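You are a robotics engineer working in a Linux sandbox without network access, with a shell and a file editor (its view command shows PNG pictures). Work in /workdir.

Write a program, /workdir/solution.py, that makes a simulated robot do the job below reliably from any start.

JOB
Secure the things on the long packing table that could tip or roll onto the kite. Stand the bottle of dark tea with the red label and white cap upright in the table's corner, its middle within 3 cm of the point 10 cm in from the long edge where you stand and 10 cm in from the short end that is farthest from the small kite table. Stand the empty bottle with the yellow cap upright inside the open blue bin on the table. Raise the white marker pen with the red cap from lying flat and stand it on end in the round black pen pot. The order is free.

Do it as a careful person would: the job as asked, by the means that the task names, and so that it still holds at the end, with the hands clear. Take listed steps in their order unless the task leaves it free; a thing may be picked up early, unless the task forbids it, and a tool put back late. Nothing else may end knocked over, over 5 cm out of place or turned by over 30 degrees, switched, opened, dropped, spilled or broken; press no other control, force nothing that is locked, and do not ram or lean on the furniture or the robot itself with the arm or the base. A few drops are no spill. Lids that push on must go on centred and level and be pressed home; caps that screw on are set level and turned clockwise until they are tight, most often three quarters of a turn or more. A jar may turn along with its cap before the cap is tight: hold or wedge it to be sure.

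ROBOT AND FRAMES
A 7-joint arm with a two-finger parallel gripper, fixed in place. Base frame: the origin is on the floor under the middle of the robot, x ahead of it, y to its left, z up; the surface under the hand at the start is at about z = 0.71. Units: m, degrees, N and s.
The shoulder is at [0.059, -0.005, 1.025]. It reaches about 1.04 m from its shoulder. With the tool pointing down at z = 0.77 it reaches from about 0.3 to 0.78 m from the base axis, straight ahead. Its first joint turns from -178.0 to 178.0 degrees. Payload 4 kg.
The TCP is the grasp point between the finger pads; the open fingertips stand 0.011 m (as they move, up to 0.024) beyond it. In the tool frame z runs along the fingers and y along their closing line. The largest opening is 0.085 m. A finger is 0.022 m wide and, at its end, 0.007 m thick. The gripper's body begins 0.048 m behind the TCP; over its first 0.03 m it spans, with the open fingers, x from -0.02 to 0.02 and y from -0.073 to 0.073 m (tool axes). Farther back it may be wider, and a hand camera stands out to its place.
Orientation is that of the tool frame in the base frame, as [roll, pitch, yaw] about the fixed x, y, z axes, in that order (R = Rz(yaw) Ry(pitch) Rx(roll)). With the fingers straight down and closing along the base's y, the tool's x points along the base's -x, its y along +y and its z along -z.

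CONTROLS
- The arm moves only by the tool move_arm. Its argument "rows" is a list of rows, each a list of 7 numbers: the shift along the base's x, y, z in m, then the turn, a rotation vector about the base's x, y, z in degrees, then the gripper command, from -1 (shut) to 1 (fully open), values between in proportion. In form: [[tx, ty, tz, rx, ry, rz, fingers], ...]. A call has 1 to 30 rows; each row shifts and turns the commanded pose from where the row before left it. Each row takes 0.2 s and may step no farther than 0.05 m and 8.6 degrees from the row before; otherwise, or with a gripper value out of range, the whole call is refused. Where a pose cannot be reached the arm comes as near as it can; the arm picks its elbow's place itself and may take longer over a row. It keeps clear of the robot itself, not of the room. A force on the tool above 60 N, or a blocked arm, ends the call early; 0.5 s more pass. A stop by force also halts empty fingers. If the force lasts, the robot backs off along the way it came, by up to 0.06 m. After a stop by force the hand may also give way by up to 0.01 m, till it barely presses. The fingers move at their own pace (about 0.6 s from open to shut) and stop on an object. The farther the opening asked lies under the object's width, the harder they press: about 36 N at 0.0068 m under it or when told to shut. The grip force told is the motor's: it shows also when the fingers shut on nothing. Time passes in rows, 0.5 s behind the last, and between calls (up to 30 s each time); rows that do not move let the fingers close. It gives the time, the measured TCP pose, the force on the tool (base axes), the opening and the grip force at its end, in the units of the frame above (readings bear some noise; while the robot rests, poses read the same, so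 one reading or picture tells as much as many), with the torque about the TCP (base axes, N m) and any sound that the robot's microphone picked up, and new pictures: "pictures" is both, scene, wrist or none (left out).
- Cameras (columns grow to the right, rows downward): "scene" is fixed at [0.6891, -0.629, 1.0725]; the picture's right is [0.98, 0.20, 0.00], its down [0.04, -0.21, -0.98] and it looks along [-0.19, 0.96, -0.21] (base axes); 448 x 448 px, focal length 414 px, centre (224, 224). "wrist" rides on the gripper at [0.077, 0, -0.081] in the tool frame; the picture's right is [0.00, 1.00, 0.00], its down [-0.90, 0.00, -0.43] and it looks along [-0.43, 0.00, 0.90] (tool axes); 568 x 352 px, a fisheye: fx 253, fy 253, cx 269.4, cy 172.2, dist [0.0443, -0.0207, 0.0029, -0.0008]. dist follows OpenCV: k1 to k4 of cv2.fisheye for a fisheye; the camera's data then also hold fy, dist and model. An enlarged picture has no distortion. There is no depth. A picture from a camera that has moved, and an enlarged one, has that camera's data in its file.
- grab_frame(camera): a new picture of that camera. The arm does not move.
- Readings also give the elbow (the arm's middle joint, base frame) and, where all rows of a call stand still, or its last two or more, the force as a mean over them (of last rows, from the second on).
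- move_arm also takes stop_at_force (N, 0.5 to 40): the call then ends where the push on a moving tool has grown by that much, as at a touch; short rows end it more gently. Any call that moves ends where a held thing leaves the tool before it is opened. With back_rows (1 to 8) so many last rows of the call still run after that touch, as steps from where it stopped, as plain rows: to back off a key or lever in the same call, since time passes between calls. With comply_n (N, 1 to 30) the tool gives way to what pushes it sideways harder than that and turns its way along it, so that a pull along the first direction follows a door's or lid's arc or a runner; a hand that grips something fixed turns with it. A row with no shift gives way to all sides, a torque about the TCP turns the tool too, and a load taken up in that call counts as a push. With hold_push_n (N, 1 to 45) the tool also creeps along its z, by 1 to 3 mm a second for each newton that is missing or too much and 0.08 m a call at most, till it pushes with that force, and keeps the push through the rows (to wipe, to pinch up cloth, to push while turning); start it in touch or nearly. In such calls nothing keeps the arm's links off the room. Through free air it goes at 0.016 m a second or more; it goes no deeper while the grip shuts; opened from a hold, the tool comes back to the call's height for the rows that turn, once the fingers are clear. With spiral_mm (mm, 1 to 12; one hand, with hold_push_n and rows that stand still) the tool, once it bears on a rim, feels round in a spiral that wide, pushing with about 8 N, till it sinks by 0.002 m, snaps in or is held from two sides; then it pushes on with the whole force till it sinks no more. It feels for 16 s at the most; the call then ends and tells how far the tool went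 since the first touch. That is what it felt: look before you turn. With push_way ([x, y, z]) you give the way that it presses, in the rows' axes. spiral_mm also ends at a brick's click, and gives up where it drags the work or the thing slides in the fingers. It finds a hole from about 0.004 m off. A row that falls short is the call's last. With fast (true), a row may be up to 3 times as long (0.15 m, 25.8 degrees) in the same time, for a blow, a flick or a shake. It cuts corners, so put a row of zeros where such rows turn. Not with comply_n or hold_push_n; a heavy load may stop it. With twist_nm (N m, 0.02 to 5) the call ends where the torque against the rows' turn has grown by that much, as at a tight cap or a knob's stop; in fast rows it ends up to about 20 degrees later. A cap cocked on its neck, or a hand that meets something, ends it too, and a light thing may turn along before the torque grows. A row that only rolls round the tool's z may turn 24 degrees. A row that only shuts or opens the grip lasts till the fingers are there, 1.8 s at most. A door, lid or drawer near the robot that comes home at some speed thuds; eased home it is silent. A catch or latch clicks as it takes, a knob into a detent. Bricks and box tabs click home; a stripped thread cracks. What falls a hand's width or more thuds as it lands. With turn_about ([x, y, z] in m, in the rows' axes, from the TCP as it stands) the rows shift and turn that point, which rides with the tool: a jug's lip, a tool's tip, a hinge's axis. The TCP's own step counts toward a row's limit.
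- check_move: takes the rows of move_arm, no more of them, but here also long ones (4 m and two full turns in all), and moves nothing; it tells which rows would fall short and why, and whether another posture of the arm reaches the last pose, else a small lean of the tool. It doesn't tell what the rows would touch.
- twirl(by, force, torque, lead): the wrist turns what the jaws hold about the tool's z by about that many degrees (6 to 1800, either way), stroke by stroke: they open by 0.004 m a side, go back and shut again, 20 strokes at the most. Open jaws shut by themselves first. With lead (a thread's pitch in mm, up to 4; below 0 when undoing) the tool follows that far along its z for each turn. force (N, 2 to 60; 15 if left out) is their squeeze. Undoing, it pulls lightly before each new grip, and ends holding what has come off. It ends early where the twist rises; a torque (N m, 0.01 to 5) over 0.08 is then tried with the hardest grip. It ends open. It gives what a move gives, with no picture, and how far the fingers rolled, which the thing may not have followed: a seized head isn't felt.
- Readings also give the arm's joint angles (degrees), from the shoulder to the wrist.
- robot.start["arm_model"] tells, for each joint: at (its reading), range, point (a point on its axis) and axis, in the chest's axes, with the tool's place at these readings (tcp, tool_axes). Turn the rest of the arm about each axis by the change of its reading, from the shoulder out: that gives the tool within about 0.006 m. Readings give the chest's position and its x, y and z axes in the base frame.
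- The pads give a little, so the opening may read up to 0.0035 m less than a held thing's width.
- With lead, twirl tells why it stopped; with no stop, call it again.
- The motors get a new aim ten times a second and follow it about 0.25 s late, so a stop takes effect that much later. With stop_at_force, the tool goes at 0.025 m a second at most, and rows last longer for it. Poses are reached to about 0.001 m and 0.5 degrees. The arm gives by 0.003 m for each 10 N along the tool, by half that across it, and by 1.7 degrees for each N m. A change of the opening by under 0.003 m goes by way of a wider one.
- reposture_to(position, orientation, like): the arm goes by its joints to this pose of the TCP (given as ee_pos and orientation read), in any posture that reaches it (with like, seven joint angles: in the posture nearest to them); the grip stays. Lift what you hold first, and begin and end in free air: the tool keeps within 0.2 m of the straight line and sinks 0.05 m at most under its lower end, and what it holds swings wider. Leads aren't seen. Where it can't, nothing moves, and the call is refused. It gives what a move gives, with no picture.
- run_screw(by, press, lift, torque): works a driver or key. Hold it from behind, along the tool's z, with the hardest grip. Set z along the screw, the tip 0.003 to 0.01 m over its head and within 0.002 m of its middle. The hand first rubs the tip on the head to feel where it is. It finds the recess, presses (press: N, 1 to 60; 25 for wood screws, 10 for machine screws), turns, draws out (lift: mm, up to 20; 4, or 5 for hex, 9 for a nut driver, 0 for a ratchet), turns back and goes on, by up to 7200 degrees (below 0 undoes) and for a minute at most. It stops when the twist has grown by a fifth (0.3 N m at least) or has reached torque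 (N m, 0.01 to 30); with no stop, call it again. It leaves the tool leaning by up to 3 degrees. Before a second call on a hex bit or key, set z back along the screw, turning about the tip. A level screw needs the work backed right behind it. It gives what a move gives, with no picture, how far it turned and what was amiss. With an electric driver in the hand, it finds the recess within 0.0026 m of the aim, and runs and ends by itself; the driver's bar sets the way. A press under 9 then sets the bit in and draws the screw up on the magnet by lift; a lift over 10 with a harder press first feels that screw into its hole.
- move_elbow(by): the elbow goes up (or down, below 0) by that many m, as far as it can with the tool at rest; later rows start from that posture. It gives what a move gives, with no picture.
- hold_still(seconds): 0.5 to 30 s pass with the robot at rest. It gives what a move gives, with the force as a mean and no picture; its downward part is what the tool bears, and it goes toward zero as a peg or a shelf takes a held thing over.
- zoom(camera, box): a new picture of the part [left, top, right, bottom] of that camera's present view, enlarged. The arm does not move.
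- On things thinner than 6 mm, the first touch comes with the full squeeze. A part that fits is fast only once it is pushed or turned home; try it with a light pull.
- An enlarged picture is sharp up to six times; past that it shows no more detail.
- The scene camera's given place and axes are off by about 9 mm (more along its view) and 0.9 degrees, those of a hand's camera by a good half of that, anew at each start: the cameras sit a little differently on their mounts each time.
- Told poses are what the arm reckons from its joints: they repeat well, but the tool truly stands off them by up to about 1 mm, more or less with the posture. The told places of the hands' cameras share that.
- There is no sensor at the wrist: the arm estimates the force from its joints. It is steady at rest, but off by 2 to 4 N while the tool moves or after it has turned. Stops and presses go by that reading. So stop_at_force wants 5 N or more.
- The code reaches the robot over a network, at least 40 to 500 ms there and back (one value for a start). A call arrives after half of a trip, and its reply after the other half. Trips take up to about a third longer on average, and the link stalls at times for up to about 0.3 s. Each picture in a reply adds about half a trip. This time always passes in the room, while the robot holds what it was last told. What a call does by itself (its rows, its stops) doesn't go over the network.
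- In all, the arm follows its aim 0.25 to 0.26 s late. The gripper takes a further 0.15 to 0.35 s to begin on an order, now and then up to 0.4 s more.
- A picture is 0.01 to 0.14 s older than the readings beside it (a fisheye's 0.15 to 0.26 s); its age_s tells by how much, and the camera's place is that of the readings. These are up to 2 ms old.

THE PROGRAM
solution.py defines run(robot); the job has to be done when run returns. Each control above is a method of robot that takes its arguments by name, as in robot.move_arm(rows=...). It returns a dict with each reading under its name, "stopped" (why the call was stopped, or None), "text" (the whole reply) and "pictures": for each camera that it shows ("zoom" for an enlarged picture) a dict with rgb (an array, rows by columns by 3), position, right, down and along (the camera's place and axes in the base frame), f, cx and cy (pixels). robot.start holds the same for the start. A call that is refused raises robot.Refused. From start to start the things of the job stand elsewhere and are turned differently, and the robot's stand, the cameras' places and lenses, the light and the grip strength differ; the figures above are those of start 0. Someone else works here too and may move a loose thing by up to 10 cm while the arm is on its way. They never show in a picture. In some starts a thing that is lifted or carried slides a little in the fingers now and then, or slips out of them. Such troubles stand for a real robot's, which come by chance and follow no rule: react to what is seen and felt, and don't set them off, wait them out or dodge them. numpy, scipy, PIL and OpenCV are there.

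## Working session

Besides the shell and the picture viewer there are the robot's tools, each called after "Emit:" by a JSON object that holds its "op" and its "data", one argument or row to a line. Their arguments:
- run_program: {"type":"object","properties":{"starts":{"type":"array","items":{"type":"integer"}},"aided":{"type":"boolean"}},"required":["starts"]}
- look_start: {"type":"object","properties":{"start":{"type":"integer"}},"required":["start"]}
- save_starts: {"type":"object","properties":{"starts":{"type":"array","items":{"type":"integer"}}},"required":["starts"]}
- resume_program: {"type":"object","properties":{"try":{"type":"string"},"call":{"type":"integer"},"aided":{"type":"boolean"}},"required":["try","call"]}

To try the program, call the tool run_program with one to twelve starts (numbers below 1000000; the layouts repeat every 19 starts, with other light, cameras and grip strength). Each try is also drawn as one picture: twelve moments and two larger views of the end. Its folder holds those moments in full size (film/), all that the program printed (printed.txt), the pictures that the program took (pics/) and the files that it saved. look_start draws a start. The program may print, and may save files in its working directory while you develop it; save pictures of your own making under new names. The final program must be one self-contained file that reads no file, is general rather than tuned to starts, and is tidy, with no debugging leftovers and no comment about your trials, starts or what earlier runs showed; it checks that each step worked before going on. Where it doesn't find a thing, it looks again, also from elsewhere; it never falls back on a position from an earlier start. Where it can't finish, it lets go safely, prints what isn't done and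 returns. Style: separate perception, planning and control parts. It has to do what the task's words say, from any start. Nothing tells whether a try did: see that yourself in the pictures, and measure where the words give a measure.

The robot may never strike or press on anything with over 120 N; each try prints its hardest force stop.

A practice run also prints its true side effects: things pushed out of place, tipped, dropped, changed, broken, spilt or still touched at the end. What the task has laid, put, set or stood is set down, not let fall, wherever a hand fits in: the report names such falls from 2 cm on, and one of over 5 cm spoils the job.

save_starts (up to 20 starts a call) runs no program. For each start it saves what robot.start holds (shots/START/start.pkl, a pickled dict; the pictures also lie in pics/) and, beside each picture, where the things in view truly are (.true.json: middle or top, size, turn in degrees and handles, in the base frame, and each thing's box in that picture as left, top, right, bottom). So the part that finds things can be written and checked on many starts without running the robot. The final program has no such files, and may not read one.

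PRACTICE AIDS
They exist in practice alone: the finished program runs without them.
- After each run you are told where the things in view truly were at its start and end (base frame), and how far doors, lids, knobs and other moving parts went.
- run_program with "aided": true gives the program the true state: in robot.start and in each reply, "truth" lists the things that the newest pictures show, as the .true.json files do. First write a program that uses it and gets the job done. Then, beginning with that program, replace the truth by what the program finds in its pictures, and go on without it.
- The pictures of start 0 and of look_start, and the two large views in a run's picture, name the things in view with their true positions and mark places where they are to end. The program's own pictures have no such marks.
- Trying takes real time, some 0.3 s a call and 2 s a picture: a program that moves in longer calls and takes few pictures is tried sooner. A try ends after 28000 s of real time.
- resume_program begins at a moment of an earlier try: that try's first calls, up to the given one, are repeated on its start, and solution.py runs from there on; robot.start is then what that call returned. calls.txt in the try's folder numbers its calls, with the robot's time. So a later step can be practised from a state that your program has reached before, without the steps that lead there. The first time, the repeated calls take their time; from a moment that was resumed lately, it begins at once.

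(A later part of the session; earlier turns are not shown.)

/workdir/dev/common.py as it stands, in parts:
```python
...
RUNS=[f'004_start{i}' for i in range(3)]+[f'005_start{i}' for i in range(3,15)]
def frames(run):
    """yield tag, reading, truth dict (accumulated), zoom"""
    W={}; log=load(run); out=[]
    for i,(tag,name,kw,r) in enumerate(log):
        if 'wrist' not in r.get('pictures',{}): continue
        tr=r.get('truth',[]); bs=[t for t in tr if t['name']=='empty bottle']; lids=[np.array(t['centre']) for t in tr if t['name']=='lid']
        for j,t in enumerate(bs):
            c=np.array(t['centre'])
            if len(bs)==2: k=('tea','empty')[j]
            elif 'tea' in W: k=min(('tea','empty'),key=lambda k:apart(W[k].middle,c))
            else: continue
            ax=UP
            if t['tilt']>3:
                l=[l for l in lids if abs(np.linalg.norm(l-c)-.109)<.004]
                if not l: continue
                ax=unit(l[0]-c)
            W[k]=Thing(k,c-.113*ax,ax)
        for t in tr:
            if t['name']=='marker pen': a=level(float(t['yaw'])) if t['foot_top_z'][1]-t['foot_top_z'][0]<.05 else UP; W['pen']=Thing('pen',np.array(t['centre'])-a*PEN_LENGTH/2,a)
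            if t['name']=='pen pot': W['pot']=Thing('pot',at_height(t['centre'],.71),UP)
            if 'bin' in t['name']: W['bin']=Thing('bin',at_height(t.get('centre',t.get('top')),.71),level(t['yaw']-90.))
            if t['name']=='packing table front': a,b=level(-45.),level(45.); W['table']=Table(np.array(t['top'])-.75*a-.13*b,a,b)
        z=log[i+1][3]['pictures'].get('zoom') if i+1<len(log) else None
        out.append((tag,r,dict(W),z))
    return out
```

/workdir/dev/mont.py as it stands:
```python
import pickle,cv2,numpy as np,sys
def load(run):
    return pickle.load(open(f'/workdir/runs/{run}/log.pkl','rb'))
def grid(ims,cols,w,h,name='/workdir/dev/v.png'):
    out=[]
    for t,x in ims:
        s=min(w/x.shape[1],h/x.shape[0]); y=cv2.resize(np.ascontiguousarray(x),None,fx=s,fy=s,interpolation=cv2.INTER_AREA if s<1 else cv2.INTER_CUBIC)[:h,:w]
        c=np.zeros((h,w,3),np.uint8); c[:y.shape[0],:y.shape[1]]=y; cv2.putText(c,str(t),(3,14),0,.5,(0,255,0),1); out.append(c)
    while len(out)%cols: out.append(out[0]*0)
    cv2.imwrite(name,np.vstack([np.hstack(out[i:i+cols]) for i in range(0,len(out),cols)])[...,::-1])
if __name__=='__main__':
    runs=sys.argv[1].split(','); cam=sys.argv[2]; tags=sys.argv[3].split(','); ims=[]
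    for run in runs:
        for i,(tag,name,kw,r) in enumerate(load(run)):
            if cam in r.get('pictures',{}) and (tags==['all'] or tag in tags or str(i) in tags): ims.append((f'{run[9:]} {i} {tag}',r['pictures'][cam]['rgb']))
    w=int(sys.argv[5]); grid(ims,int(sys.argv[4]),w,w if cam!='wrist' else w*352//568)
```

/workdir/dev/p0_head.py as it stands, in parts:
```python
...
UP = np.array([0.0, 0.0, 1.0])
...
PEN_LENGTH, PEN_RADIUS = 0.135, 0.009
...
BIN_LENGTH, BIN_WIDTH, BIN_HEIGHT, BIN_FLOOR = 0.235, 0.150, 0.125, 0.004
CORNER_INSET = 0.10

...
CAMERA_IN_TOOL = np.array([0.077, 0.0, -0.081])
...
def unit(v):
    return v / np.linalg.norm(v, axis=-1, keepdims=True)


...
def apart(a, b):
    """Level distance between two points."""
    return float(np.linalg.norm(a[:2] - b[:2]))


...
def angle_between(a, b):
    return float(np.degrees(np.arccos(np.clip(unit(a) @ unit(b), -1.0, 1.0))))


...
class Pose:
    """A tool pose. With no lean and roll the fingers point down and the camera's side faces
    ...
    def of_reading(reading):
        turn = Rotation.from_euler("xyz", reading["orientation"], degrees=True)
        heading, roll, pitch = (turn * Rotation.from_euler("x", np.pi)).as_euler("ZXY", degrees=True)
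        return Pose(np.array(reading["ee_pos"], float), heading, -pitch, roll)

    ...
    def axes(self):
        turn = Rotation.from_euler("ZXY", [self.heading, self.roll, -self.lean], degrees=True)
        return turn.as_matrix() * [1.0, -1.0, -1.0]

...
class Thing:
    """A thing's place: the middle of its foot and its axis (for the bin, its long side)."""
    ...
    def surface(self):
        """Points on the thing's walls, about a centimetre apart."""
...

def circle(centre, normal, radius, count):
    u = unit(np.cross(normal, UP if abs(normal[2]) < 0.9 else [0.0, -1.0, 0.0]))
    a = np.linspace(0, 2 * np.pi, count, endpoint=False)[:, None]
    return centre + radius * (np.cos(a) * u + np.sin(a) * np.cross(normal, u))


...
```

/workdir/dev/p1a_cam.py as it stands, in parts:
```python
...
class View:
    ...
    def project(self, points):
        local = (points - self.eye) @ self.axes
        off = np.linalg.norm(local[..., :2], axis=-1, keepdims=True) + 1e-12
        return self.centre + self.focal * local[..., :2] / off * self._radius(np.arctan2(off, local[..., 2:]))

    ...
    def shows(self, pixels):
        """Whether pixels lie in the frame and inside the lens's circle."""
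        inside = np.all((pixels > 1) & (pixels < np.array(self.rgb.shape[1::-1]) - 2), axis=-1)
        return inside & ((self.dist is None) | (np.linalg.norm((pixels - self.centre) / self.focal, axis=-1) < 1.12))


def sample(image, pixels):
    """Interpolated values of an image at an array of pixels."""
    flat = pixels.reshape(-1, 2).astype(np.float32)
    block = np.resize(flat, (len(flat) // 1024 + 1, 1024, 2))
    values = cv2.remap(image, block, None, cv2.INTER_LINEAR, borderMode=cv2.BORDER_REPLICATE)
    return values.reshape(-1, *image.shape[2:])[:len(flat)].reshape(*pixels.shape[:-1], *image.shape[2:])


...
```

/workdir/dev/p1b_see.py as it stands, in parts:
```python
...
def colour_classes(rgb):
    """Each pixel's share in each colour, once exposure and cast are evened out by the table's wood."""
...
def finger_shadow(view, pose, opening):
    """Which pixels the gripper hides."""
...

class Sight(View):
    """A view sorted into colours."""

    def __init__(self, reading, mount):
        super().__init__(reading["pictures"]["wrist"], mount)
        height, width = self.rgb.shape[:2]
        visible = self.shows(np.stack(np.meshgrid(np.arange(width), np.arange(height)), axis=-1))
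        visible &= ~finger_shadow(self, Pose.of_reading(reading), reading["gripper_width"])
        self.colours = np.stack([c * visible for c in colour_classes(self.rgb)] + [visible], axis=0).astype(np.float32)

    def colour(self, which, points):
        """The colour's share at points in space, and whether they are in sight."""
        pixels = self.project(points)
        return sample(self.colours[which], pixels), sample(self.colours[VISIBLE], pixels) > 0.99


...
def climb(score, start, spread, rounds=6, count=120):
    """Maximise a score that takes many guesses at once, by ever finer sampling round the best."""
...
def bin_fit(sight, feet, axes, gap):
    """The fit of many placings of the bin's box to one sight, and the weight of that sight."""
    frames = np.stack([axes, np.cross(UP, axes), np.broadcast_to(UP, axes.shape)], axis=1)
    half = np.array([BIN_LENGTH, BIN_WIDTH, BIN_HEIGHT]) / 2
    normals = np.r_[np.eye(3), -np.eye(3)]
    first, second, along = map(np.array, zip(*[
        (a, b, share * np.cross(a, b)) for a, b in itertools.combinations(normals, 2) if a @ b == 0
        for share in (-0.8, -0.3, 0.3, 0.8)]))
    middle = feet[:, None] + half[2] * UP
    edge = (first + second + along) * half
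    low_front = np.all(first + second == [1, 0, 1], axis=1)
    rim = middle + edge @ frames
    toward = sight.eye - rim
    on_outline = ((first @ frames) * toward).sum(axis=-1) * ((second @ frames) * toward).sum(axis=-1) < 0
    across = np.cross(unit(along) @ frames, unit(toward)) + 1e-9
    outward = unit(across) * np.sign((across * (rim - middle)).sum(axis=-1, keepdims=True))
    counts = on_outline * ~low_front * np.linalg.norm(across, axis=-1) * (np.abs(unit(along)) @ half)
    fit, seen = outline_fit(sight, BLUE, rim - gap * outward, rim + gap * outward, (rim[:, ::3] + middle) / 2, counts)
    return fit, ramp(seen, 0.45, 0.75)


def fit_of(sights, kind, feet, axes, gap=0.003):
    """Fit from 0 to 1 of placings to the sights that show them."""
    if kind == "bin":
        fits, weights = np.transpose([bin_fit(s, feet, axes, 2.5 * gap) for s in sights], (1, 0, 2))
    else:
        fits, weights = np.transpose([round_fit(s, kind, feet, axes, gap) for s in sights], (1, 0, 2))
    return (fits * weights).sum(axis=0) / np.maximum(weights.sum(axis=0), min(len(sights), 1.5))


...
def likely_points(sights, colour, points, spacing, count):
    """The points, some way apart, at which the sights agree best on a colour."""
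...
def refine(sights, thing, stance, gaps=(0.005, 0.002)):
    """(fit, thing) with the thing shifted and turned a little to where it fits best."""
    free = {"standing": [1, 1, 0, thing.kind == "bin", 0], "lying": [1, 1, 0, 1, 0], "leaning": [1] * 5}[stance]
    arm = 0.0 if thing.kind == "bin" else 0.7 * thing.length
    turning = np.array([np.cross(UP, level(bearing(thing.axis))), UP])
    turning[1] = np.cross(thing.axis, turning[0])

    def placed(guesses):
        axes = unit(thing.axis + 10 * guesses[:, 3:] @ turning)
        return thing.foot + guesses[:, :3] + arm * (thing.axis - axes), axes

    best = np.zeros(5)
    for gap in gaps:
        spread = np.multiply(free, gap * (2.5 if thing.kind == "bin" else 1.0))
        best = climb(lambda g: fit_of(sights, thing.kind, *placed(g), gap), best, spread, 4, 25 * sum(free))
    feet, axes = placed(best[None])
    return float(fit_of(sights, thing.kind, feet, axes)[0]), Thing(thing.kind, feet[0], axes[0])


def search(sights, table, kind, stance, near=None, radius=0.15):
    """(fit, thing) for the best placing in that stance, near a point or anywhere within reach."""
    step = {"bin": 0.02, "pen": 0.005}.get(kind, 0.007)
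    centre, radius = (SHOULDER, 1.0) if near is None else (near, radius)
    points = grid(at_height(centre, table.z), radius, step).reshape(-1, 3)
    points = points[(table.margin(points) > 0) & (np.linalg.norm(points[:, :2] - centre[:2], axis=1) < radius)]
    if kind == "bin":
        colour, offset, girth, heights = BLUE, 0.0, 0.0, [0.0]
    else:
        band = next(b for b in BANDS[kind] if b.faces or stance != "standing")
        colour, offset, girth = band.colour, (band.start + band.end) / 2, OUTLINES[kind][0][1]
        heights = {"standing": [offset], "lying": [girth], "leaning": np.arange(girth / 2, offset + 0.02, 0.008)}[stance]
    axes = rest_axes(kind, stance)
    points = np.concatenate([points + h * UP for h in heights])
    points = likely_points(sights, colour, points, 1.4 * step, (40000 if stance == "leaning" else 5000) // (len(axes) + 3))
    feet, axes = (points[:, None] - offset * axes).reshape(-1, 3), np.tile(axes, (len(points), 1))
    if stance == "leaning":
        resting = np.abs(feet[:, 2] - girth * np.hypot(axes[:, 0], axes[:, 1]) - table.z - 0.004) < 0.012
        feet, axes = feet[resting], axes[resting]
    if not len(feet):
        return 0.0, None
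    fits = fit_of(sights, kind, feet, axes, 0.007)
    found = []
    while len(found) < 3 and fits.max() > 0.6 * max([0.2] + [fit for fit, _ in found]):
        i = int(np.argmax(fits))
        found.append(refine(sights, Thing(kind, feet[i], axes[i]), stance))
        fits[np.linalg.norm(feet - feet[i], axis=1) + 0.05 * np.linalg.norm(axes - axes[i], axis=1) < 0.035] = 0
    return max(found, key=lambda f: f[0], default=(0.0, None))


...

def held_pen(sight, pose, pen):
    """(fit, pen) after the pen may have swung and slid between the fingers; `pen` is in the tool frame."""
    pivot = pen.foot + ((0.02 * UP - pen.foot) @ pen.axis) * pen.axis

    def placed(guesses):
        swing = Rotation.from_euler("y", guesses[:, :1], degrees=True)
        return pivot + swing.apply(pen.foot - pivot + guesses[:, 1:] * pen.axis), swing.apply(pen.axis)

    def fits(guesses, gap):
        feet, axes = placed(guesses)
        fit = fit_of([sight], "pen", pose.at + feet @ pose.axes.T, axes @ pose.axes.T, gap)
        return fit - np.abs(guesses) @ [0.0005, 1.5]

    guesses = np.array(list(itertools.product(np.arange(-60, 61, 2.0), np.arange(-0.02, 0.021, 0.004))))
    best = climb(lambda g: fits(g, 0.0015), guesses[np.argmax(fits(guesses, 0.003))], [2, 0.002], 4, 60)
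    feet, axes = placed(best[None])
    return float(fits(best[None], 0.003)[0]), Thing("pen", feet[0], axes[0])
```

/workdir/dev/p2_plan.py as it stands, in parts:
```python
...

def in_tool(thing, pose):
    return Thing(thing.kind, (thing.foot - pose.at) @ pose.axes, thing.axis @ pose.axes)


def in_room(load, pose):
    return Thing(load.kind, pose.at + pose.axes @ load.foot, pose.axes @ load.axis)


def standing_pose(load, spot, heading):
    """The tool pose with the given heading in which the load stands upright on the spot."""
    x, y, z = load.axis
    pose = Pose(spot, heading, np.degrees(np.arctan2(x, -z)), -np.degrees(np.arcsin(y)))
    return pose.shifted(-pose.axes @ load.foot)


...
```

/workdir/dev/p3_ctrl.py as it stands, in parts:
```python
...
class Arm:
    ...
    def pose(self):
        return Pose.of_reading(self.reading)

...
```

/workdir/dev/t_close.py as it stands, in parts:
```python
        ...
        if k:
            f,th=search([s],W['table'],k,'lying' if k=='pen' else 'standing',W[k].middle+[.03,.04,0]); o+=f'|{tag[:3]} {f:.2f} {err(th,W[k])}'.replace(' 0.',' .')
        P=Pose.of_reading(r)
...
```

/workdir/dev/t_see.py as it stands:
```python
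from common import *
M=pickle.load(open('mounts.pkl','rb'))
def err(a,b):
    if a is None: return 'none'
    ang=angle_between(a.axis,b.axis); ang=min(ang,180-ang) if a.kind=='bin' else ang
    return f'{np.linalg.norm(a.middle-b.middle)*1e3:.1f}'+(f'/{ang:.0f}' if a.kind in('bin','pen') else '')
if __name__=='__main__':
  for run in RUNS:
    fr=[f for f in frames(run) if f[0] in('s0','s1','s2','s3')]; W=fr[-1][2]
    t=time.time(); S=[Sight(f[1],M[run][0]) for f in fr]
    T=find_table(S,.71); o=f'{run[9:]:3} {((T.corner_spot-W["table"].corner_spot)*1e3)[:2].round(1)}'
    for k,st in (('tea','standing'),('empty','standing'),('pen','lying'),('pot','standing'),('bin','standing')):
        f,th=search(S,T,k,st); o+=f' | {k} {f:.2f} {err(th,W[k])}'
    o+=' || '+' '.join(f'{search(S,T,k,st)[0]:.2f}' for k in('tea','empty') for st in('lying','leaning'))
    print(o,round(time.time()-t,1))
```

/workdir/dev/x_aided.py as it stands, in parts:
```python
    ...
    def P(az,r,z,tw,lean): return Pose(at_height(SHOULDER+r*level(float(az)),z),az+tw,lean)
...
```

View /workdir/dev/v.png

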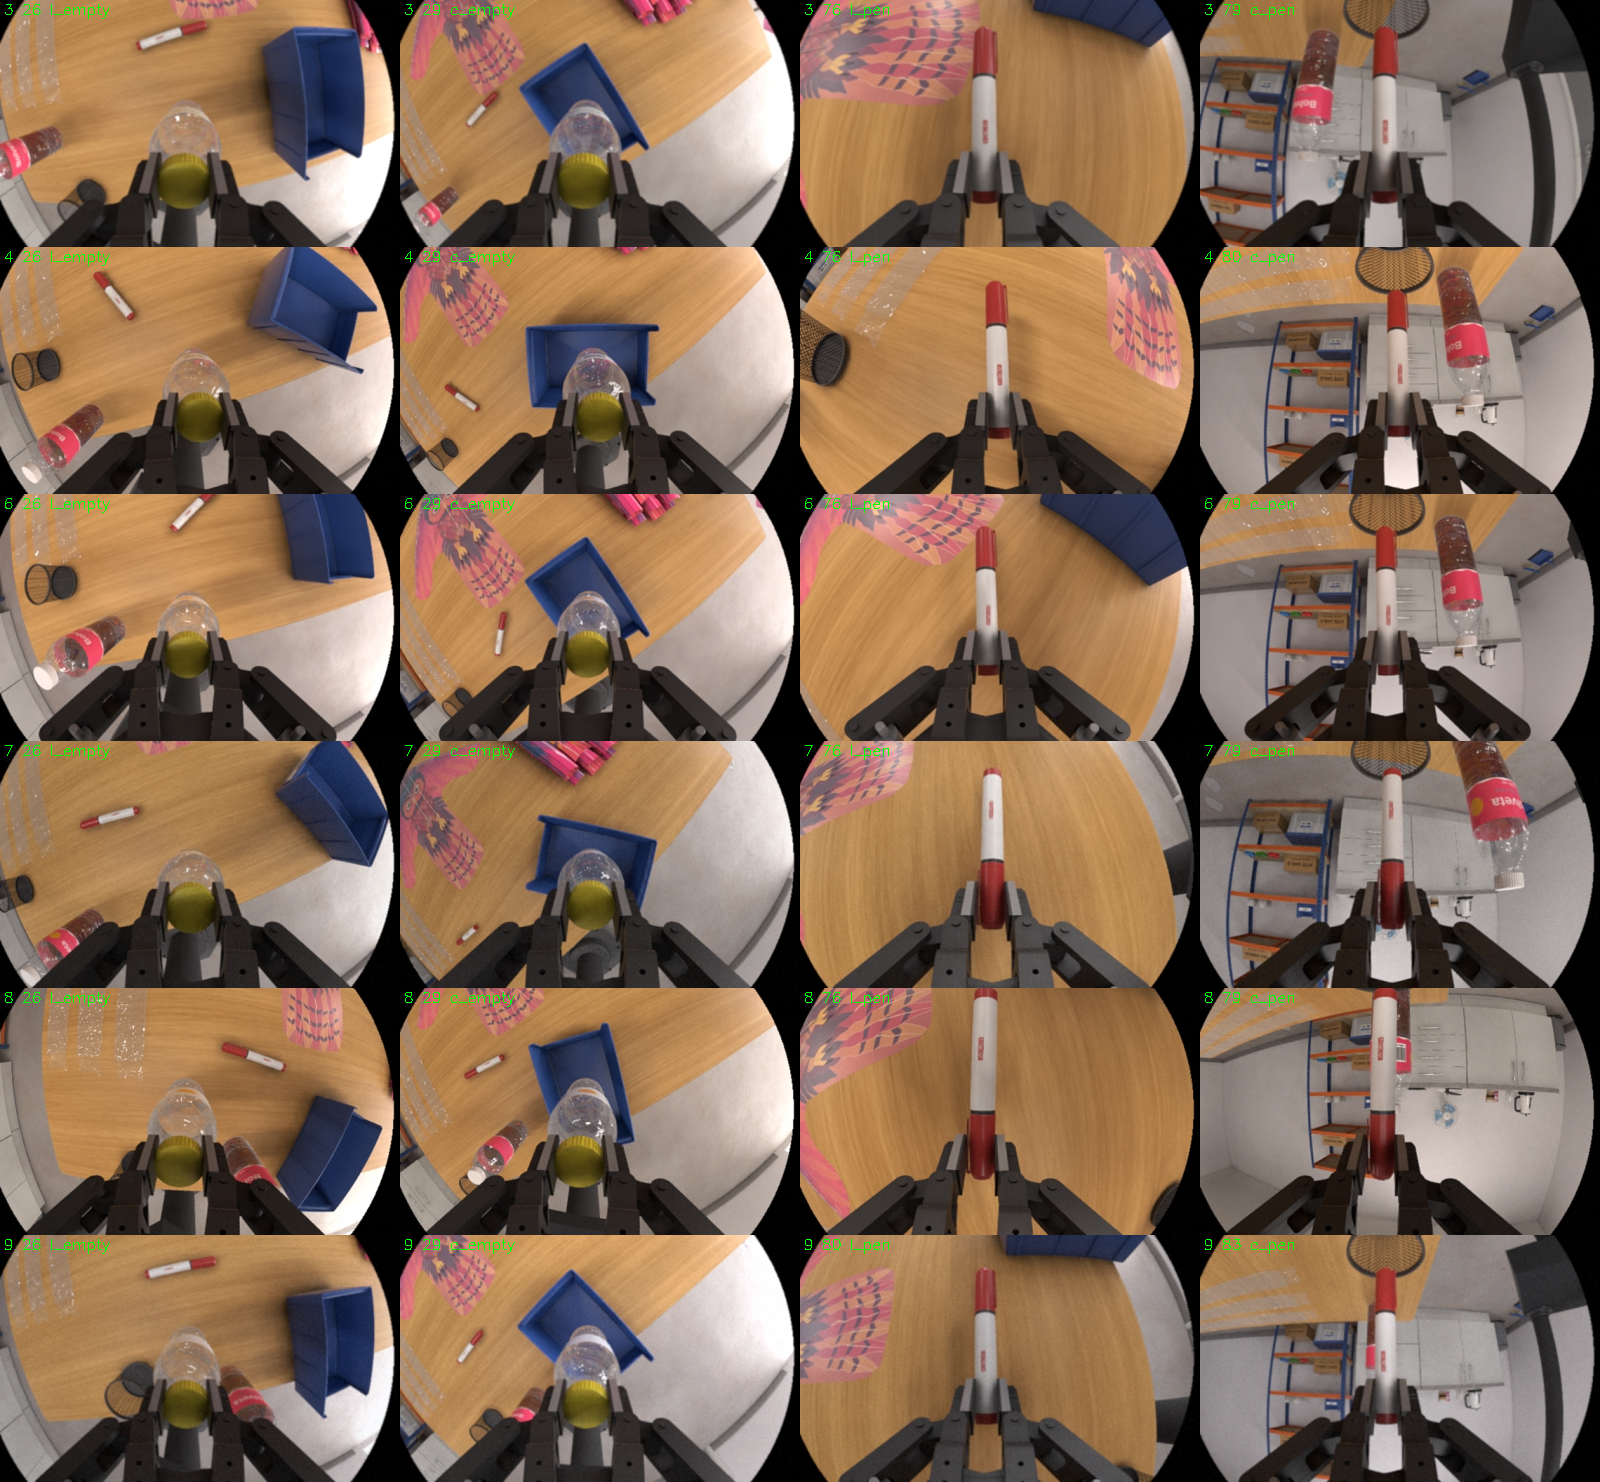

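```bash
cd /workdir/dev && cat > t_hp.py <<'E'
from t_see import *
ims=[]
for run in ['005_start3','005_start4','005_start7','005_start8']:
    for tag,r,W,z in frames(run):
        if tag not in('g_pen','c_pen'): continue
        s=Sight(r,M[run][0]); P=Pose.of_reading(r)
        if tag=='g_pen': L=in_tool(W['pen'],P)
        p=in_room(L,P); im=s.rgb.copy()
        for d,rad in ((0,.008),(.008,.0085),(.09,.0098),(.135,.009)):
            px=s.project(circle(p.foot+d*p.axis,p.axis,rad,24)); cv2.polylines(im,[px.round().astype(np.int32)],True,(0,255,0))
        cl=(np.stack([s.colours[RED],s.colours[PALE],1-s.colours[VISIBLE]],-1)*255).astype(np.uint8)
        ims+=[(run[9:]+tag,im[:,200:340]),('',cl[:,200:340])]
montage(ims,8,200,500)
E
python3 t_hp.py
```

```text
(no output)
```

View /workdir/dev/v.png

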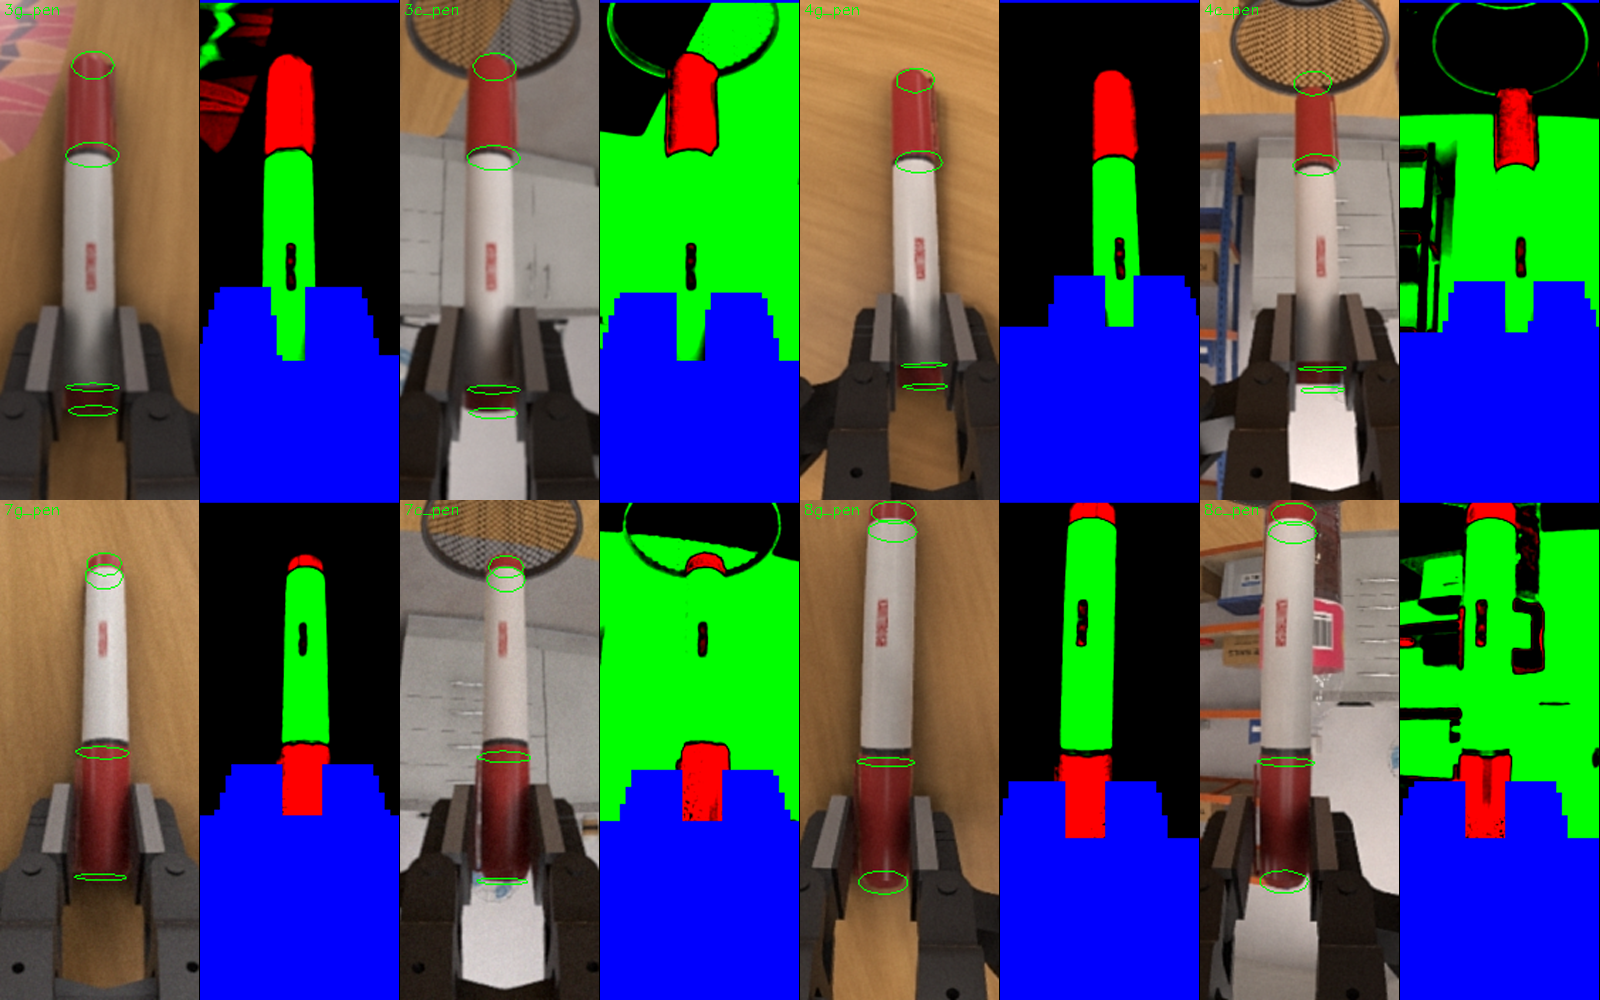

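```bash
cd /workdir/dev && cat > t_carve.py <<'E'
from t_see import *
xs=np.arange(-.14,.1401,.002); ys=np.arange(-.09,.0901,.002); zs=np.arange(-.01,.1501,.002)
X,Y,Z=np.meshgrid(xs,ys,zs,indexing='ij'); L=np.stack([X,Y,Z],-1).astype(np.float32)
sl={'side y=.06':L[:,75],'side y=0':L[:,45],'front x=0':L[70],'top z=.06':L[:,:,35]}
acc={k:0 for k in sl}; n={k:0 for k in sl}
for run in RUNS:
    for tag,r,W,z in frames(run):
        if tag not in('s0','s1','s2','s3','v_bin','v_empty','r_empty','v_pen','r_pen','r_tea','v_tea','v_pot') or 'bin' not in W: continue
        if tag in('v_pen','r_pen','r_tea','v_tea','v_pot') and False: continue
        s=Sight(r,M[run][0]); b=W['bin']; F=np.array([b.axis,np.cross(UP,b.axis),UP])
        for k,p in sl.items():
            c,v=s.colour(BLUE,b.foot+p@F); acc[k]=acc[k]+c*v; n[k]=n[k]+v
ims=[]
for k in sl:
    a=(acc[k]/n[k]); a=np.clip((a/a.max()-.6)/.4,0,1).T[::-1]; im=cv2.resize((a*255).astype(np.uint8),None,fx=5,fy=5,interpolation=0); im=np.dstack([im]*3)
    im[2::50,:,0]=255; im[:,2::50,0]=255; ims.append((k,im))
montage(ims,2,705,455)
E
python3 t_carve.py
```

```text
(no output)
```

View /workdir/dev/v.png

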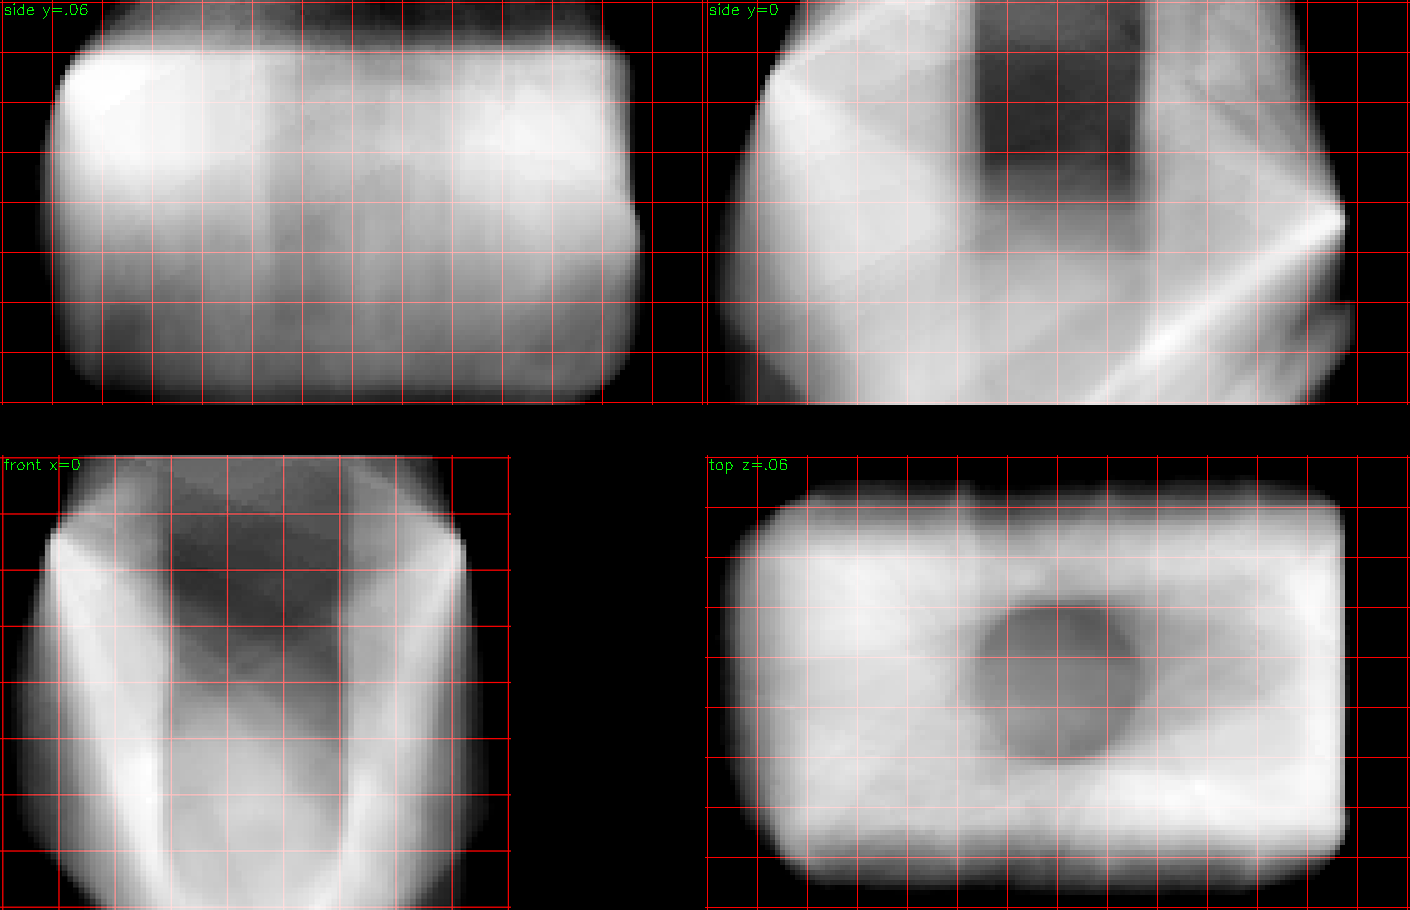

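```bash
cd /workdir/dev && python3 - <<'E'
s=open('p1b_see.py').read()
a=s.index('class Sight(View)'); b=s.index('    def colour(self')
s=s[:a]+'''class Sight(View):
    """A view sorted into colours, less what the fingers and their load (in the tool frame) hide."""

    def __init__(self, reading, mount, load=None):
        super().__init__(reading["pictures"]["wrist"], mount)
        self.pose = Pose.of_reading(reading)
        height, width = self.rgb.shape[:2]
        hidden = finger_shadow(self, self.pose, reading["gripper_width"]).astype(np.uint8)
        if load is not None:
            outline = cv2.convexHull(self.project(in_room(load, self.pose).surface()).round().astype(np.int32))
            cv2.polylines(cv2.fillConvexPoly(hidden, outline, 1), [outline], True, 1, 7)
        visible = self.shows(np.stack(np.meshgrid(np.arange(width), np.arange(height)), axis=-1)) & (hidden == 0)
        self.colours = np.stack([c * visible for c in colour_classes(self.rgb)] + [visible], axis=0).astype(np.float32)

'''+s[b:]
a=s.index('def held_pen')
s=s[:a]+'''def held_pen(first, now, pen):
    """The pen in the tool frame after it may have swung and slid between the fingers since the first sight."""
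    pivot = pen.foot + ((0.018 * UP - pen.foot) @ pen.axis) * pen.axis
    sideways = np.array([0.0, 1.0, 0.0])
    facing = np.cross(pen.axis, sideways) * np.sign(np.cross(pen.axis, sideways) @ (CAMERA_IN_TOOL - pivot))
    turn = np.radians([-30, -15, 0, 15, 30])[:, None, None]
    skin = pen.foot + np.arange(-0.003, PEN_LENGTH + 0.003, 0.0005)[:, None] * pen.axis
    skin = skin + PEN_RADIUS * (np.cos(turn) * facing + np.sin(turn) * sideways)

    def moved(points, guesses):
        swings = Rotation.from_euler("y", guesses[:, :1], degrees=True).as_matrix().transpose(0, 2, 1)
        return pivot + (points.reshape(-1, 3) - pivot) @ swings + (guesses[:, 1:] @ [pen.axis, facing])[:, None]

    def markings(sight, guesses, blur):
        pixels = sight.project(sight.pose.at + moved(skin, guesses) @ sight.pose.axes.T)
        logs = np.log(sample(sight.rgb.astype(np.float32), pixels) + 10).reshape(len(guesses), *skin.shape).mean(axis=1)
        redness = np.clip(logs @ [1.0, -1.5, 0.5], 0, 0.5)
        return unit(ndimage.gaussian_filter1d(redness, blur, order=1) + 1e-9)

    def likeness(guesses, blur):
        return markings(now, guesses, blur) @ markings(first, np.zeros((1, 3)), blur)[0] - np.abs(guesses) @ [0.002, 5, 20]

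    guesses = np.array(list(itertools.product(np.arange(-60, 61, 2.0), np.arange(-0.016, 0.017, 0.002), [0.0])))
    best = guesses[np.argmax(likeness(guesses, 5))]
    best = climb(lambda g: likeness(g, 3), best, [2, 0.002, 0.001], 5, 80)
    foot, head = moved(np.array([pen.foot, pen.head]), best[None])[0]
    return float(likeness(best[None], 3)[0]), Thing("pen", foot, unit(head - foot))
'''
s=s.replace('''    edge = (first + second + along) * half
''','''    edge = first + second + along
    edge = edge * (half + (edge[:, 2:] - 1) / 2 * BIN_TAPER)
''')
s=s.replace('''bin_fit(s, feet, axes, 2.5 * gap)''','''bin_fit(s, feet, axes, 2 * gap)''')
s=s.replace('''    points = likely_points(sights, colour, points, 1.4 * step, (40000 if stance == "leaning" else 5000) // (len(axes) + 3))
''','''    count = (40000 if stance == "leaning" else 7000) // (len(axes) + 3)
    if len(points) > count:
        points = likely_points(sights, colour, points, 1.4 * step, count)
''')
s=s.replace("best, spread, 4, 25 * sum(free))","best, spread, 4, 120)")
open('p1b_see.py','w').write(s)
s=open('p0_head.py').read()
s=s.replace("CORNER_INSET = 0.10","BIN_TAPER = np.array([0.006, 0.008, 0.0])\nCORNER_INSET = 0.10")
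p=open('p2_plan.py').read()
a=p.index('def in_tool'); b=p.index('def standing_pose')
blk=p[a:b]; p=p[:a]+p[b:]
s=s.replace('def circle(',blk+'def circle(')
open('p0_head.py','w').write(s); open('p2_plan.py','w').write(p)
E
cat > t_taper.py <<'E'
from t_see import *
import common
D=[]
for run in RUNS:
    for tag,r,W,z in frames(run):
        if tag in('s0','s1','s2','s3','v_bin','v_empty','r_empty') and 'bin' in W: D.append((Sight(r,M[run][0]),W['bin']))
for tx in (0,.004,.008,.012,.016,.02):
    o=[]
    for ty in (0,.004,.008,.012,.016):
        common.BIN_TAPER[:2]=tx,ty
        f=np.array([np.ravel(bin_fit(s,b.foot[None],b.axis[None],.003)) for s,b in D]); o.append((f[:,0]*f[:,1]).sum()/f[:,1].sum())
    print(tx,np.array(o))
E
python3 t_taper.py
cat > t_hp2.py <<'E'
from t_see import *
for run in RUNS:
    o=run[9:]
    for tag,r,W,z in frames(run):
        if tag not in('g_pen','l_pen','c_pen','d_pen'): continue
        s=Sight(r,M[run][0]); P=s.pose
        c=[t for t in r['truth'] if t['name']=='marker pen']
        if tag=='g_pen': L=in_tool(W['pen'],P); s0=s; c0=L.middle; continue
        f,h=held_pen(s0,s,L); d=((c[0]['centre']-P.at)@P.axes-c0)[::2]*1e3 if c else np.zeros(2)*np.nan
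        o+=f' |{tag[0]} {f:.2f} {angle_between(h.axis,L.axis):.0f}deg {((h.middle-L.middle)[::2]*1e3).round().tolist()} true {d.round().tolist()}'
    print(o.replace('.0,',',').replace('.0]',']').replace('-0','0'))
E
python3 t_hp2.py
```

```text
0 [0.591 0.599 0.602 0.609 0.609]
0.004 [0.596 0.606 0.611 0.618 0.618]
0.008 [0.607 0.62  0.626 0.632 0.632]
0.012 [0.611 0.625 0.629 0.635 0.632]
0.016 [0.609 0.623 0.626 0.629 0.625]
0.02 [0.608 0.619 0.623 0.625 0.621]
0 |l 1.00 0deg [0, 0] true [0, 0] |l 1.00 0deg [0, 0] true [0, 0] |l 1.00 0deg [0, 0] true [0, 0]
1 |l 0.99 0deg [0, 0] true [0, 1] |c 0.98 0deg [2, 0] true [0, 2] |d 0.77 2deg [1, 2] true [-1, 4]
2 |l 0.99 0deg [1, 1] true [1, 0] |c 0.99 0deg [1, 0] true [-1, 0] |d 0.99 1deg [1, 0] true [-1, 0]
3 |l 0.99 0deg [0, 0] true [0, 0] |c 0.97 0deg [1, 0] true [1, 0] |d 0.96 1deg [1, 0] true [1, 0]
4 |l 1.00 0deg [0, 0] true [0, 0] |c 0.96 7deg [-2, 5] true [-2, 5] |d 0.95 6deg [-2, 5] true [-2, 5]
5 |l 1.00 0deg [0, 0] true [-1, 0] |c 0.37 26deg [-1, 24] true [100, 68] |d 0.61 4deg [-2, 3] true [4, -13]
6 |l 0.96 0deg [0, 0] true [0, -1] |c 0.99 0deg [1, 0] true [0, 0] |d 0.97 1deg [1, 0] true [0, -1]
7 |l 0.99 0deg [0, 0] true [0, 0] |c 0.97 0deg [1, 1] true [1, 0] |d 0.94 0deg [1, 1] true [0, 0]
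8 |l 0.99 0deg [0, 0] true [0, 1] |c 1.00 1deg [0, 0] true [1, 0] |d 0.76 1deg [0, 0] true [0, 0]
9 |l 0.99 0deg [0, 0] true [-1, 0] |c 0.97 0deg [1, 1] true [0, 0] |d 0.95 1deg [2, 1] true [0, 0]
10 |l 1.00 0deg [0, 0] true [0, 0] |l 1.00 0deg [0, 0] true [0, 0] |c 0.98 1deg [1, 2] true [0, 1] |d 0.98 0deg [1, 1] true [-1, 0]
11 |l 1.00 0deg [0, 0] true [0, 0] |l 1.00 0deg [0, 0] true [0, -1] |c 0.98 2deg [2, -1] true [0, -1] |d 0.60 14deg [-4, -13] true [0, -2]
12 |l 0.99 0deg [0, 0] true [0, 0] |c 0.97 0deg [0, 1] true [0, 0] |d 0.96 0deg [1, 0] true [0, 0]
13 |l 1.00 0deg [0, 0] true [0, 1] |c 0.99 2deg [1, -1] true [1, 0] |d 0.70 1deg [1, -1] true [0, 0]
14 |l 1.00 0deg [0, 0] true [0, 0] |c 0.99 0deg [2, 0] true [-1, -2] |d 0.61 12deg [-4, -11] true [-1, -2]
```

```bash
cd /workdir/dev && sed -i 's/BIN_TAPER = np.array(\[0.006, 0.008, 0.0\])/BIN_TAPER = np.array([0.012, 0.012, 0.0])/' p0_head.py && cat > t_close2.py <<'E'
from t_see import *
for run in RUNS:
    o=run[9:]; fr=frames(run); S={}; t=time.time()
    for tag,r,W,z in fr:
        if tag in S or len(W)<6: continue
        k={'v_bin':'bin','l_empty':'bin','c_empty':'bin','d_empty':'bin','v_pot':'pot','c_pen':'pot','d_pen':'pot'}.get(tag)
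        if not k: continue
        P=Pose.of_reading(r)
        s=S[tag]=Sight(r,M[run][0],in_tool(W['empty'],P) if 'empty' in tag else None)
        f,th=search([s],W['table'],k,'standing',W[k].middle+[.03,.04,0]); f2,t2=refine([s],W[k],'standing')
        o+=f'|{tag[:3]} {f:.2f} {err(th,W[k])}'+(f' R{f2:.2f} {err(t2,W[k])}' if th is None or apart(th.foot,t2.foot)>.004 else '')
    print(o.replace(' 0.',' .').replace('R0.','R.'),round(time.time()-t))
E
python3 t_close2.py; python3 t_see.py | cut -c1-200
```

```text
0|v_b 1.00 5.1/1|l_e .73 55.0/2 R.61 3.7/2|c_e .56 5.9/52 R.47 13.4/19|d_e .62 24.9/50 R.31 27.0/16|v_p .71 1.5 1
1|v_b 1.00 4.4/1|l_e .60 59.3/53 R.43 12.4/6|c_e .89 4.5/0|d_e .69 61.4/89 R.57 1.9/1|v_p .69 1.4|c_p .00 none R.00 .0|d_p .51 15.5 R.62 14.8 1
2|v_b 1.00 3.6/0|l_e .56 3.6/2 R.35 4.5/6|c_e .89 4.8/0|d_e .89 4.4/0|v_p .72 .5|c_p .14 55.1 R.00 .0|d_p .62 3.3 1
3|v_b 1.00 1.9/0|l_e .74 3.8/1|c_e 1.00 .7/0|d_e 1.00 1.4/0 R.80 14.3/0|v_p .68 1.3|c_p .17 148.2 R.00 .0|d_p .53 8.9 1
4|v_b 1.00 1.6/1|l_e .75 36.4/1|c_e .88 2.3/0|d_e .64 3.3/50 R.52 5.7/27|v_p .72 2.2|c_p .27 132.6 R.00 .0|d_p .59 3.0 1
5|v_b 1.00 5.2/0|l_e .76 10.9/1 R.36 23.6/19|c_e .97 6.6/1|d_e .98 6.8/0|v_p .68 1.9|c_p .26 71.7 R.00 .0|d_p .55 2.2 1
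6|v_b 1.00 1.7/0|l_e .69 6.5/6|c_e 1.00 1.8/0|d_e .95 3.2/0|v_p .69 .7|c_p .23 136.2 R.00 .0|d_p .63 .3 1
7|v_b 1.00 3.6/0|l_e .67 4.5/4 R.60 7.7/3|c_e .84 10.5/1 R.69 1.9/0|d_e .57 5.1/50|v_p .69 2.0|c_p .11 94.3 R.00 .0|d_p .62 1.0 1
8|v_b 1.00 1.6/0|l_e .90 3.0/1 R.71 12.9/7|c_e 1.00 5.8/0|d_e .94 15.8/2 R.44 20.8/0|v_p .72 .9|c_p .00 none R.00 .0|d_p .66 4.8 1
9|v_b 1.00 3.9/0|l_e .90 3.3/0|c_e 1.00 1.4/0|d_e 1.00 .9/0 R.81 13.4/0|v_p .67 1.1|c_p .12 56.6 R.00 .0|d_p .68 6.0 1
10|v_b 1.00 3.2/0|l_e .80 2.1/1|c_e 1.00 9.0/1 R.82 .9/0|d_e .90 6.2/1 R.61 6.5/0|v_p .73 .5|c_p .13 53.7 R.00 .0|d_p .63 .3 1
11|v_b 1.00 4.8/1|l_e .67 29.7/0 R.69 6.2/2|c_e .53 41.7/2 R.46 36.6/6|d_e .65 31.2/50 R.53 40.4/1|v_p .72 2.3|c_p .00 none R.00 .0|d_p .69 13.1 R.66 6.8 1
12|v_b 1.00 .8/0|l_e .82 3.1/1|c_e 1.00 1.2/0|d_e 1.00 1.7/0|v_p .70 1.6|c_p .16 95.7 R.00 .0|d_p .62 2.9 1
13|v_b 1.00 2.9/1|l_e .80 15.6/0|c_e .85 21.2/1 R.42 18.4/1|d_e .60 53.3/83 R.49 3.4/0|v_p .71 1.4|c_p .00 none R.00 .0|d_p .53 19.2 1
14|v_b 1.00 2.0/0|l_e .48 38.5/83 R.43 23.0/23|c_e .90 6.6/0 R.33 6.6/3|d_e .90 6.5/1 R.06 7.7/3|v_p .76 2.0|c_p .00 none R.00 .0|d_p .67 12.1 1
0   [-0.3  0.1] | tea 0.55 1.7 | empty 0.86 1.6 | pen 0.71 1.6/1 | pot 0.43 1.0 | bin 0.74 7.0/1 || 0.31 0.30 0.17 0.84 4.2
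1   [0.6 1.1] | tea 0.72 0.8 | empty 0.80 1.2 | pen 0.68 1.7/1 | pot 0.46 1.5 | bin 0.70 9.2/1 || 0.23 0.32 0.22 0.82 3.9
2   [ 1.8 -0.5] | tea 0.54 1.3 | empty 0.77 1.1 | pen 0.72 2.0/0 | pot 0.53 0.6 | bin 0.91 1.0/1 || 0.26 0.31 0.20 0.88 3.9
3   [2.2 0.6] | tea 0.71 2.1 | empty 0.86 0.3 | pen 0.67 1.9/0 | pot 0.53 1.7 | bin 0.82 4.0/0 || 0.23 0.28 0.13 0.87 3.7
4   [-4.1 -0.4] | tea 0.75 1.2 | empty 0.80 2.6 | pen 0.73 4.1/0 | pot 0.43 3.0 | bin 0.67 5.1/1 || 0.21 0.31 0.20 0.85 3.7
5   [ 1.1 -1.4] | tea 0.69 1.2 | empty 0.82 1.8 | pen 0.67 3.8/1 | pot 0.58 0.3 | bin 0.70 7.6/0 || 0.18 0.23 0.30 0.83 3.8
6   [0.4 0.6] | tea 0.56 1.0 | empty 0.75 1.1 | pen 0.76 2.2/1 | pot 0.46 1.4 | bin 0.87 8.1/0 || 0.25 0.28 0.30 0.80 3.9
7   [-1.2  0.6] | tea 0.53 0.7 | empty 0.82 1.2 | pen 0.74 1.6/1 | pot 0.57 2.2 | bin 0.71 1.1/1 || 0.23 0.29 0.33 0.83 4.3
8   [-0.   0.5] | tea 0.63 0.4 | empty 0.89 0.1 | pen 0.64 2.0/1 | pot 0.47 0.6 | bin 0.82 2.1/0 || 0.21 0.30 0.27 0.89 4.3
9   [0.6 0.4] | tea 0.54 1.5 | empty 0.80 0.9 | pen 0.72 2.4/0 | pot 0.52 0.1 | bin 0.83 8.0/0 || 0.19 0.31 0.13 0.86 4.2
10  [ 0.9 -0.8] | tea 0.52 1.6 | empty 0.79 0.5 | pen 0.75 2.6/0 | pot 0.56 0.7 | bin 0.89 4.1/0 || 0.17 0.27 0.29 0.82 4.2
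11  [-1.2 -2. ] | tea 0.61 1.5 | empty 0.76 2.1 | pen 0.70 0.7/0 | pot 0.47 1.7 | bin 0.86 6.4/1 || 0.23 0.31 0.29 0.80 4.3
12  [-0.8 -0.2] | tea 0.53 0.4 | empty 0.79 2.3 | pen 0.73 2.0/0 | pot 0.41 1.2 | bin 0.81 4.6/1 || 0.25 0.28 0.00 0.89 5.0
13  [-1.5  1.2] | tea 0.58 1.1 | empty 0.80 1.3 | pen 0.76 3.4/1 | pot 0.44 2.1 | bin 0.76 1.8/0 || 0.23 0.31 0.17 0.84 4.1
14  [-0.7  1.6] | tea 0.70 0.3 | empty 0.89 2.2 | pen 0.67 1.5/2 | pot 0.57 2.0 | bin 0.84 10.7/0 || 0.19 0.25 0.19 0.89 4.0
```

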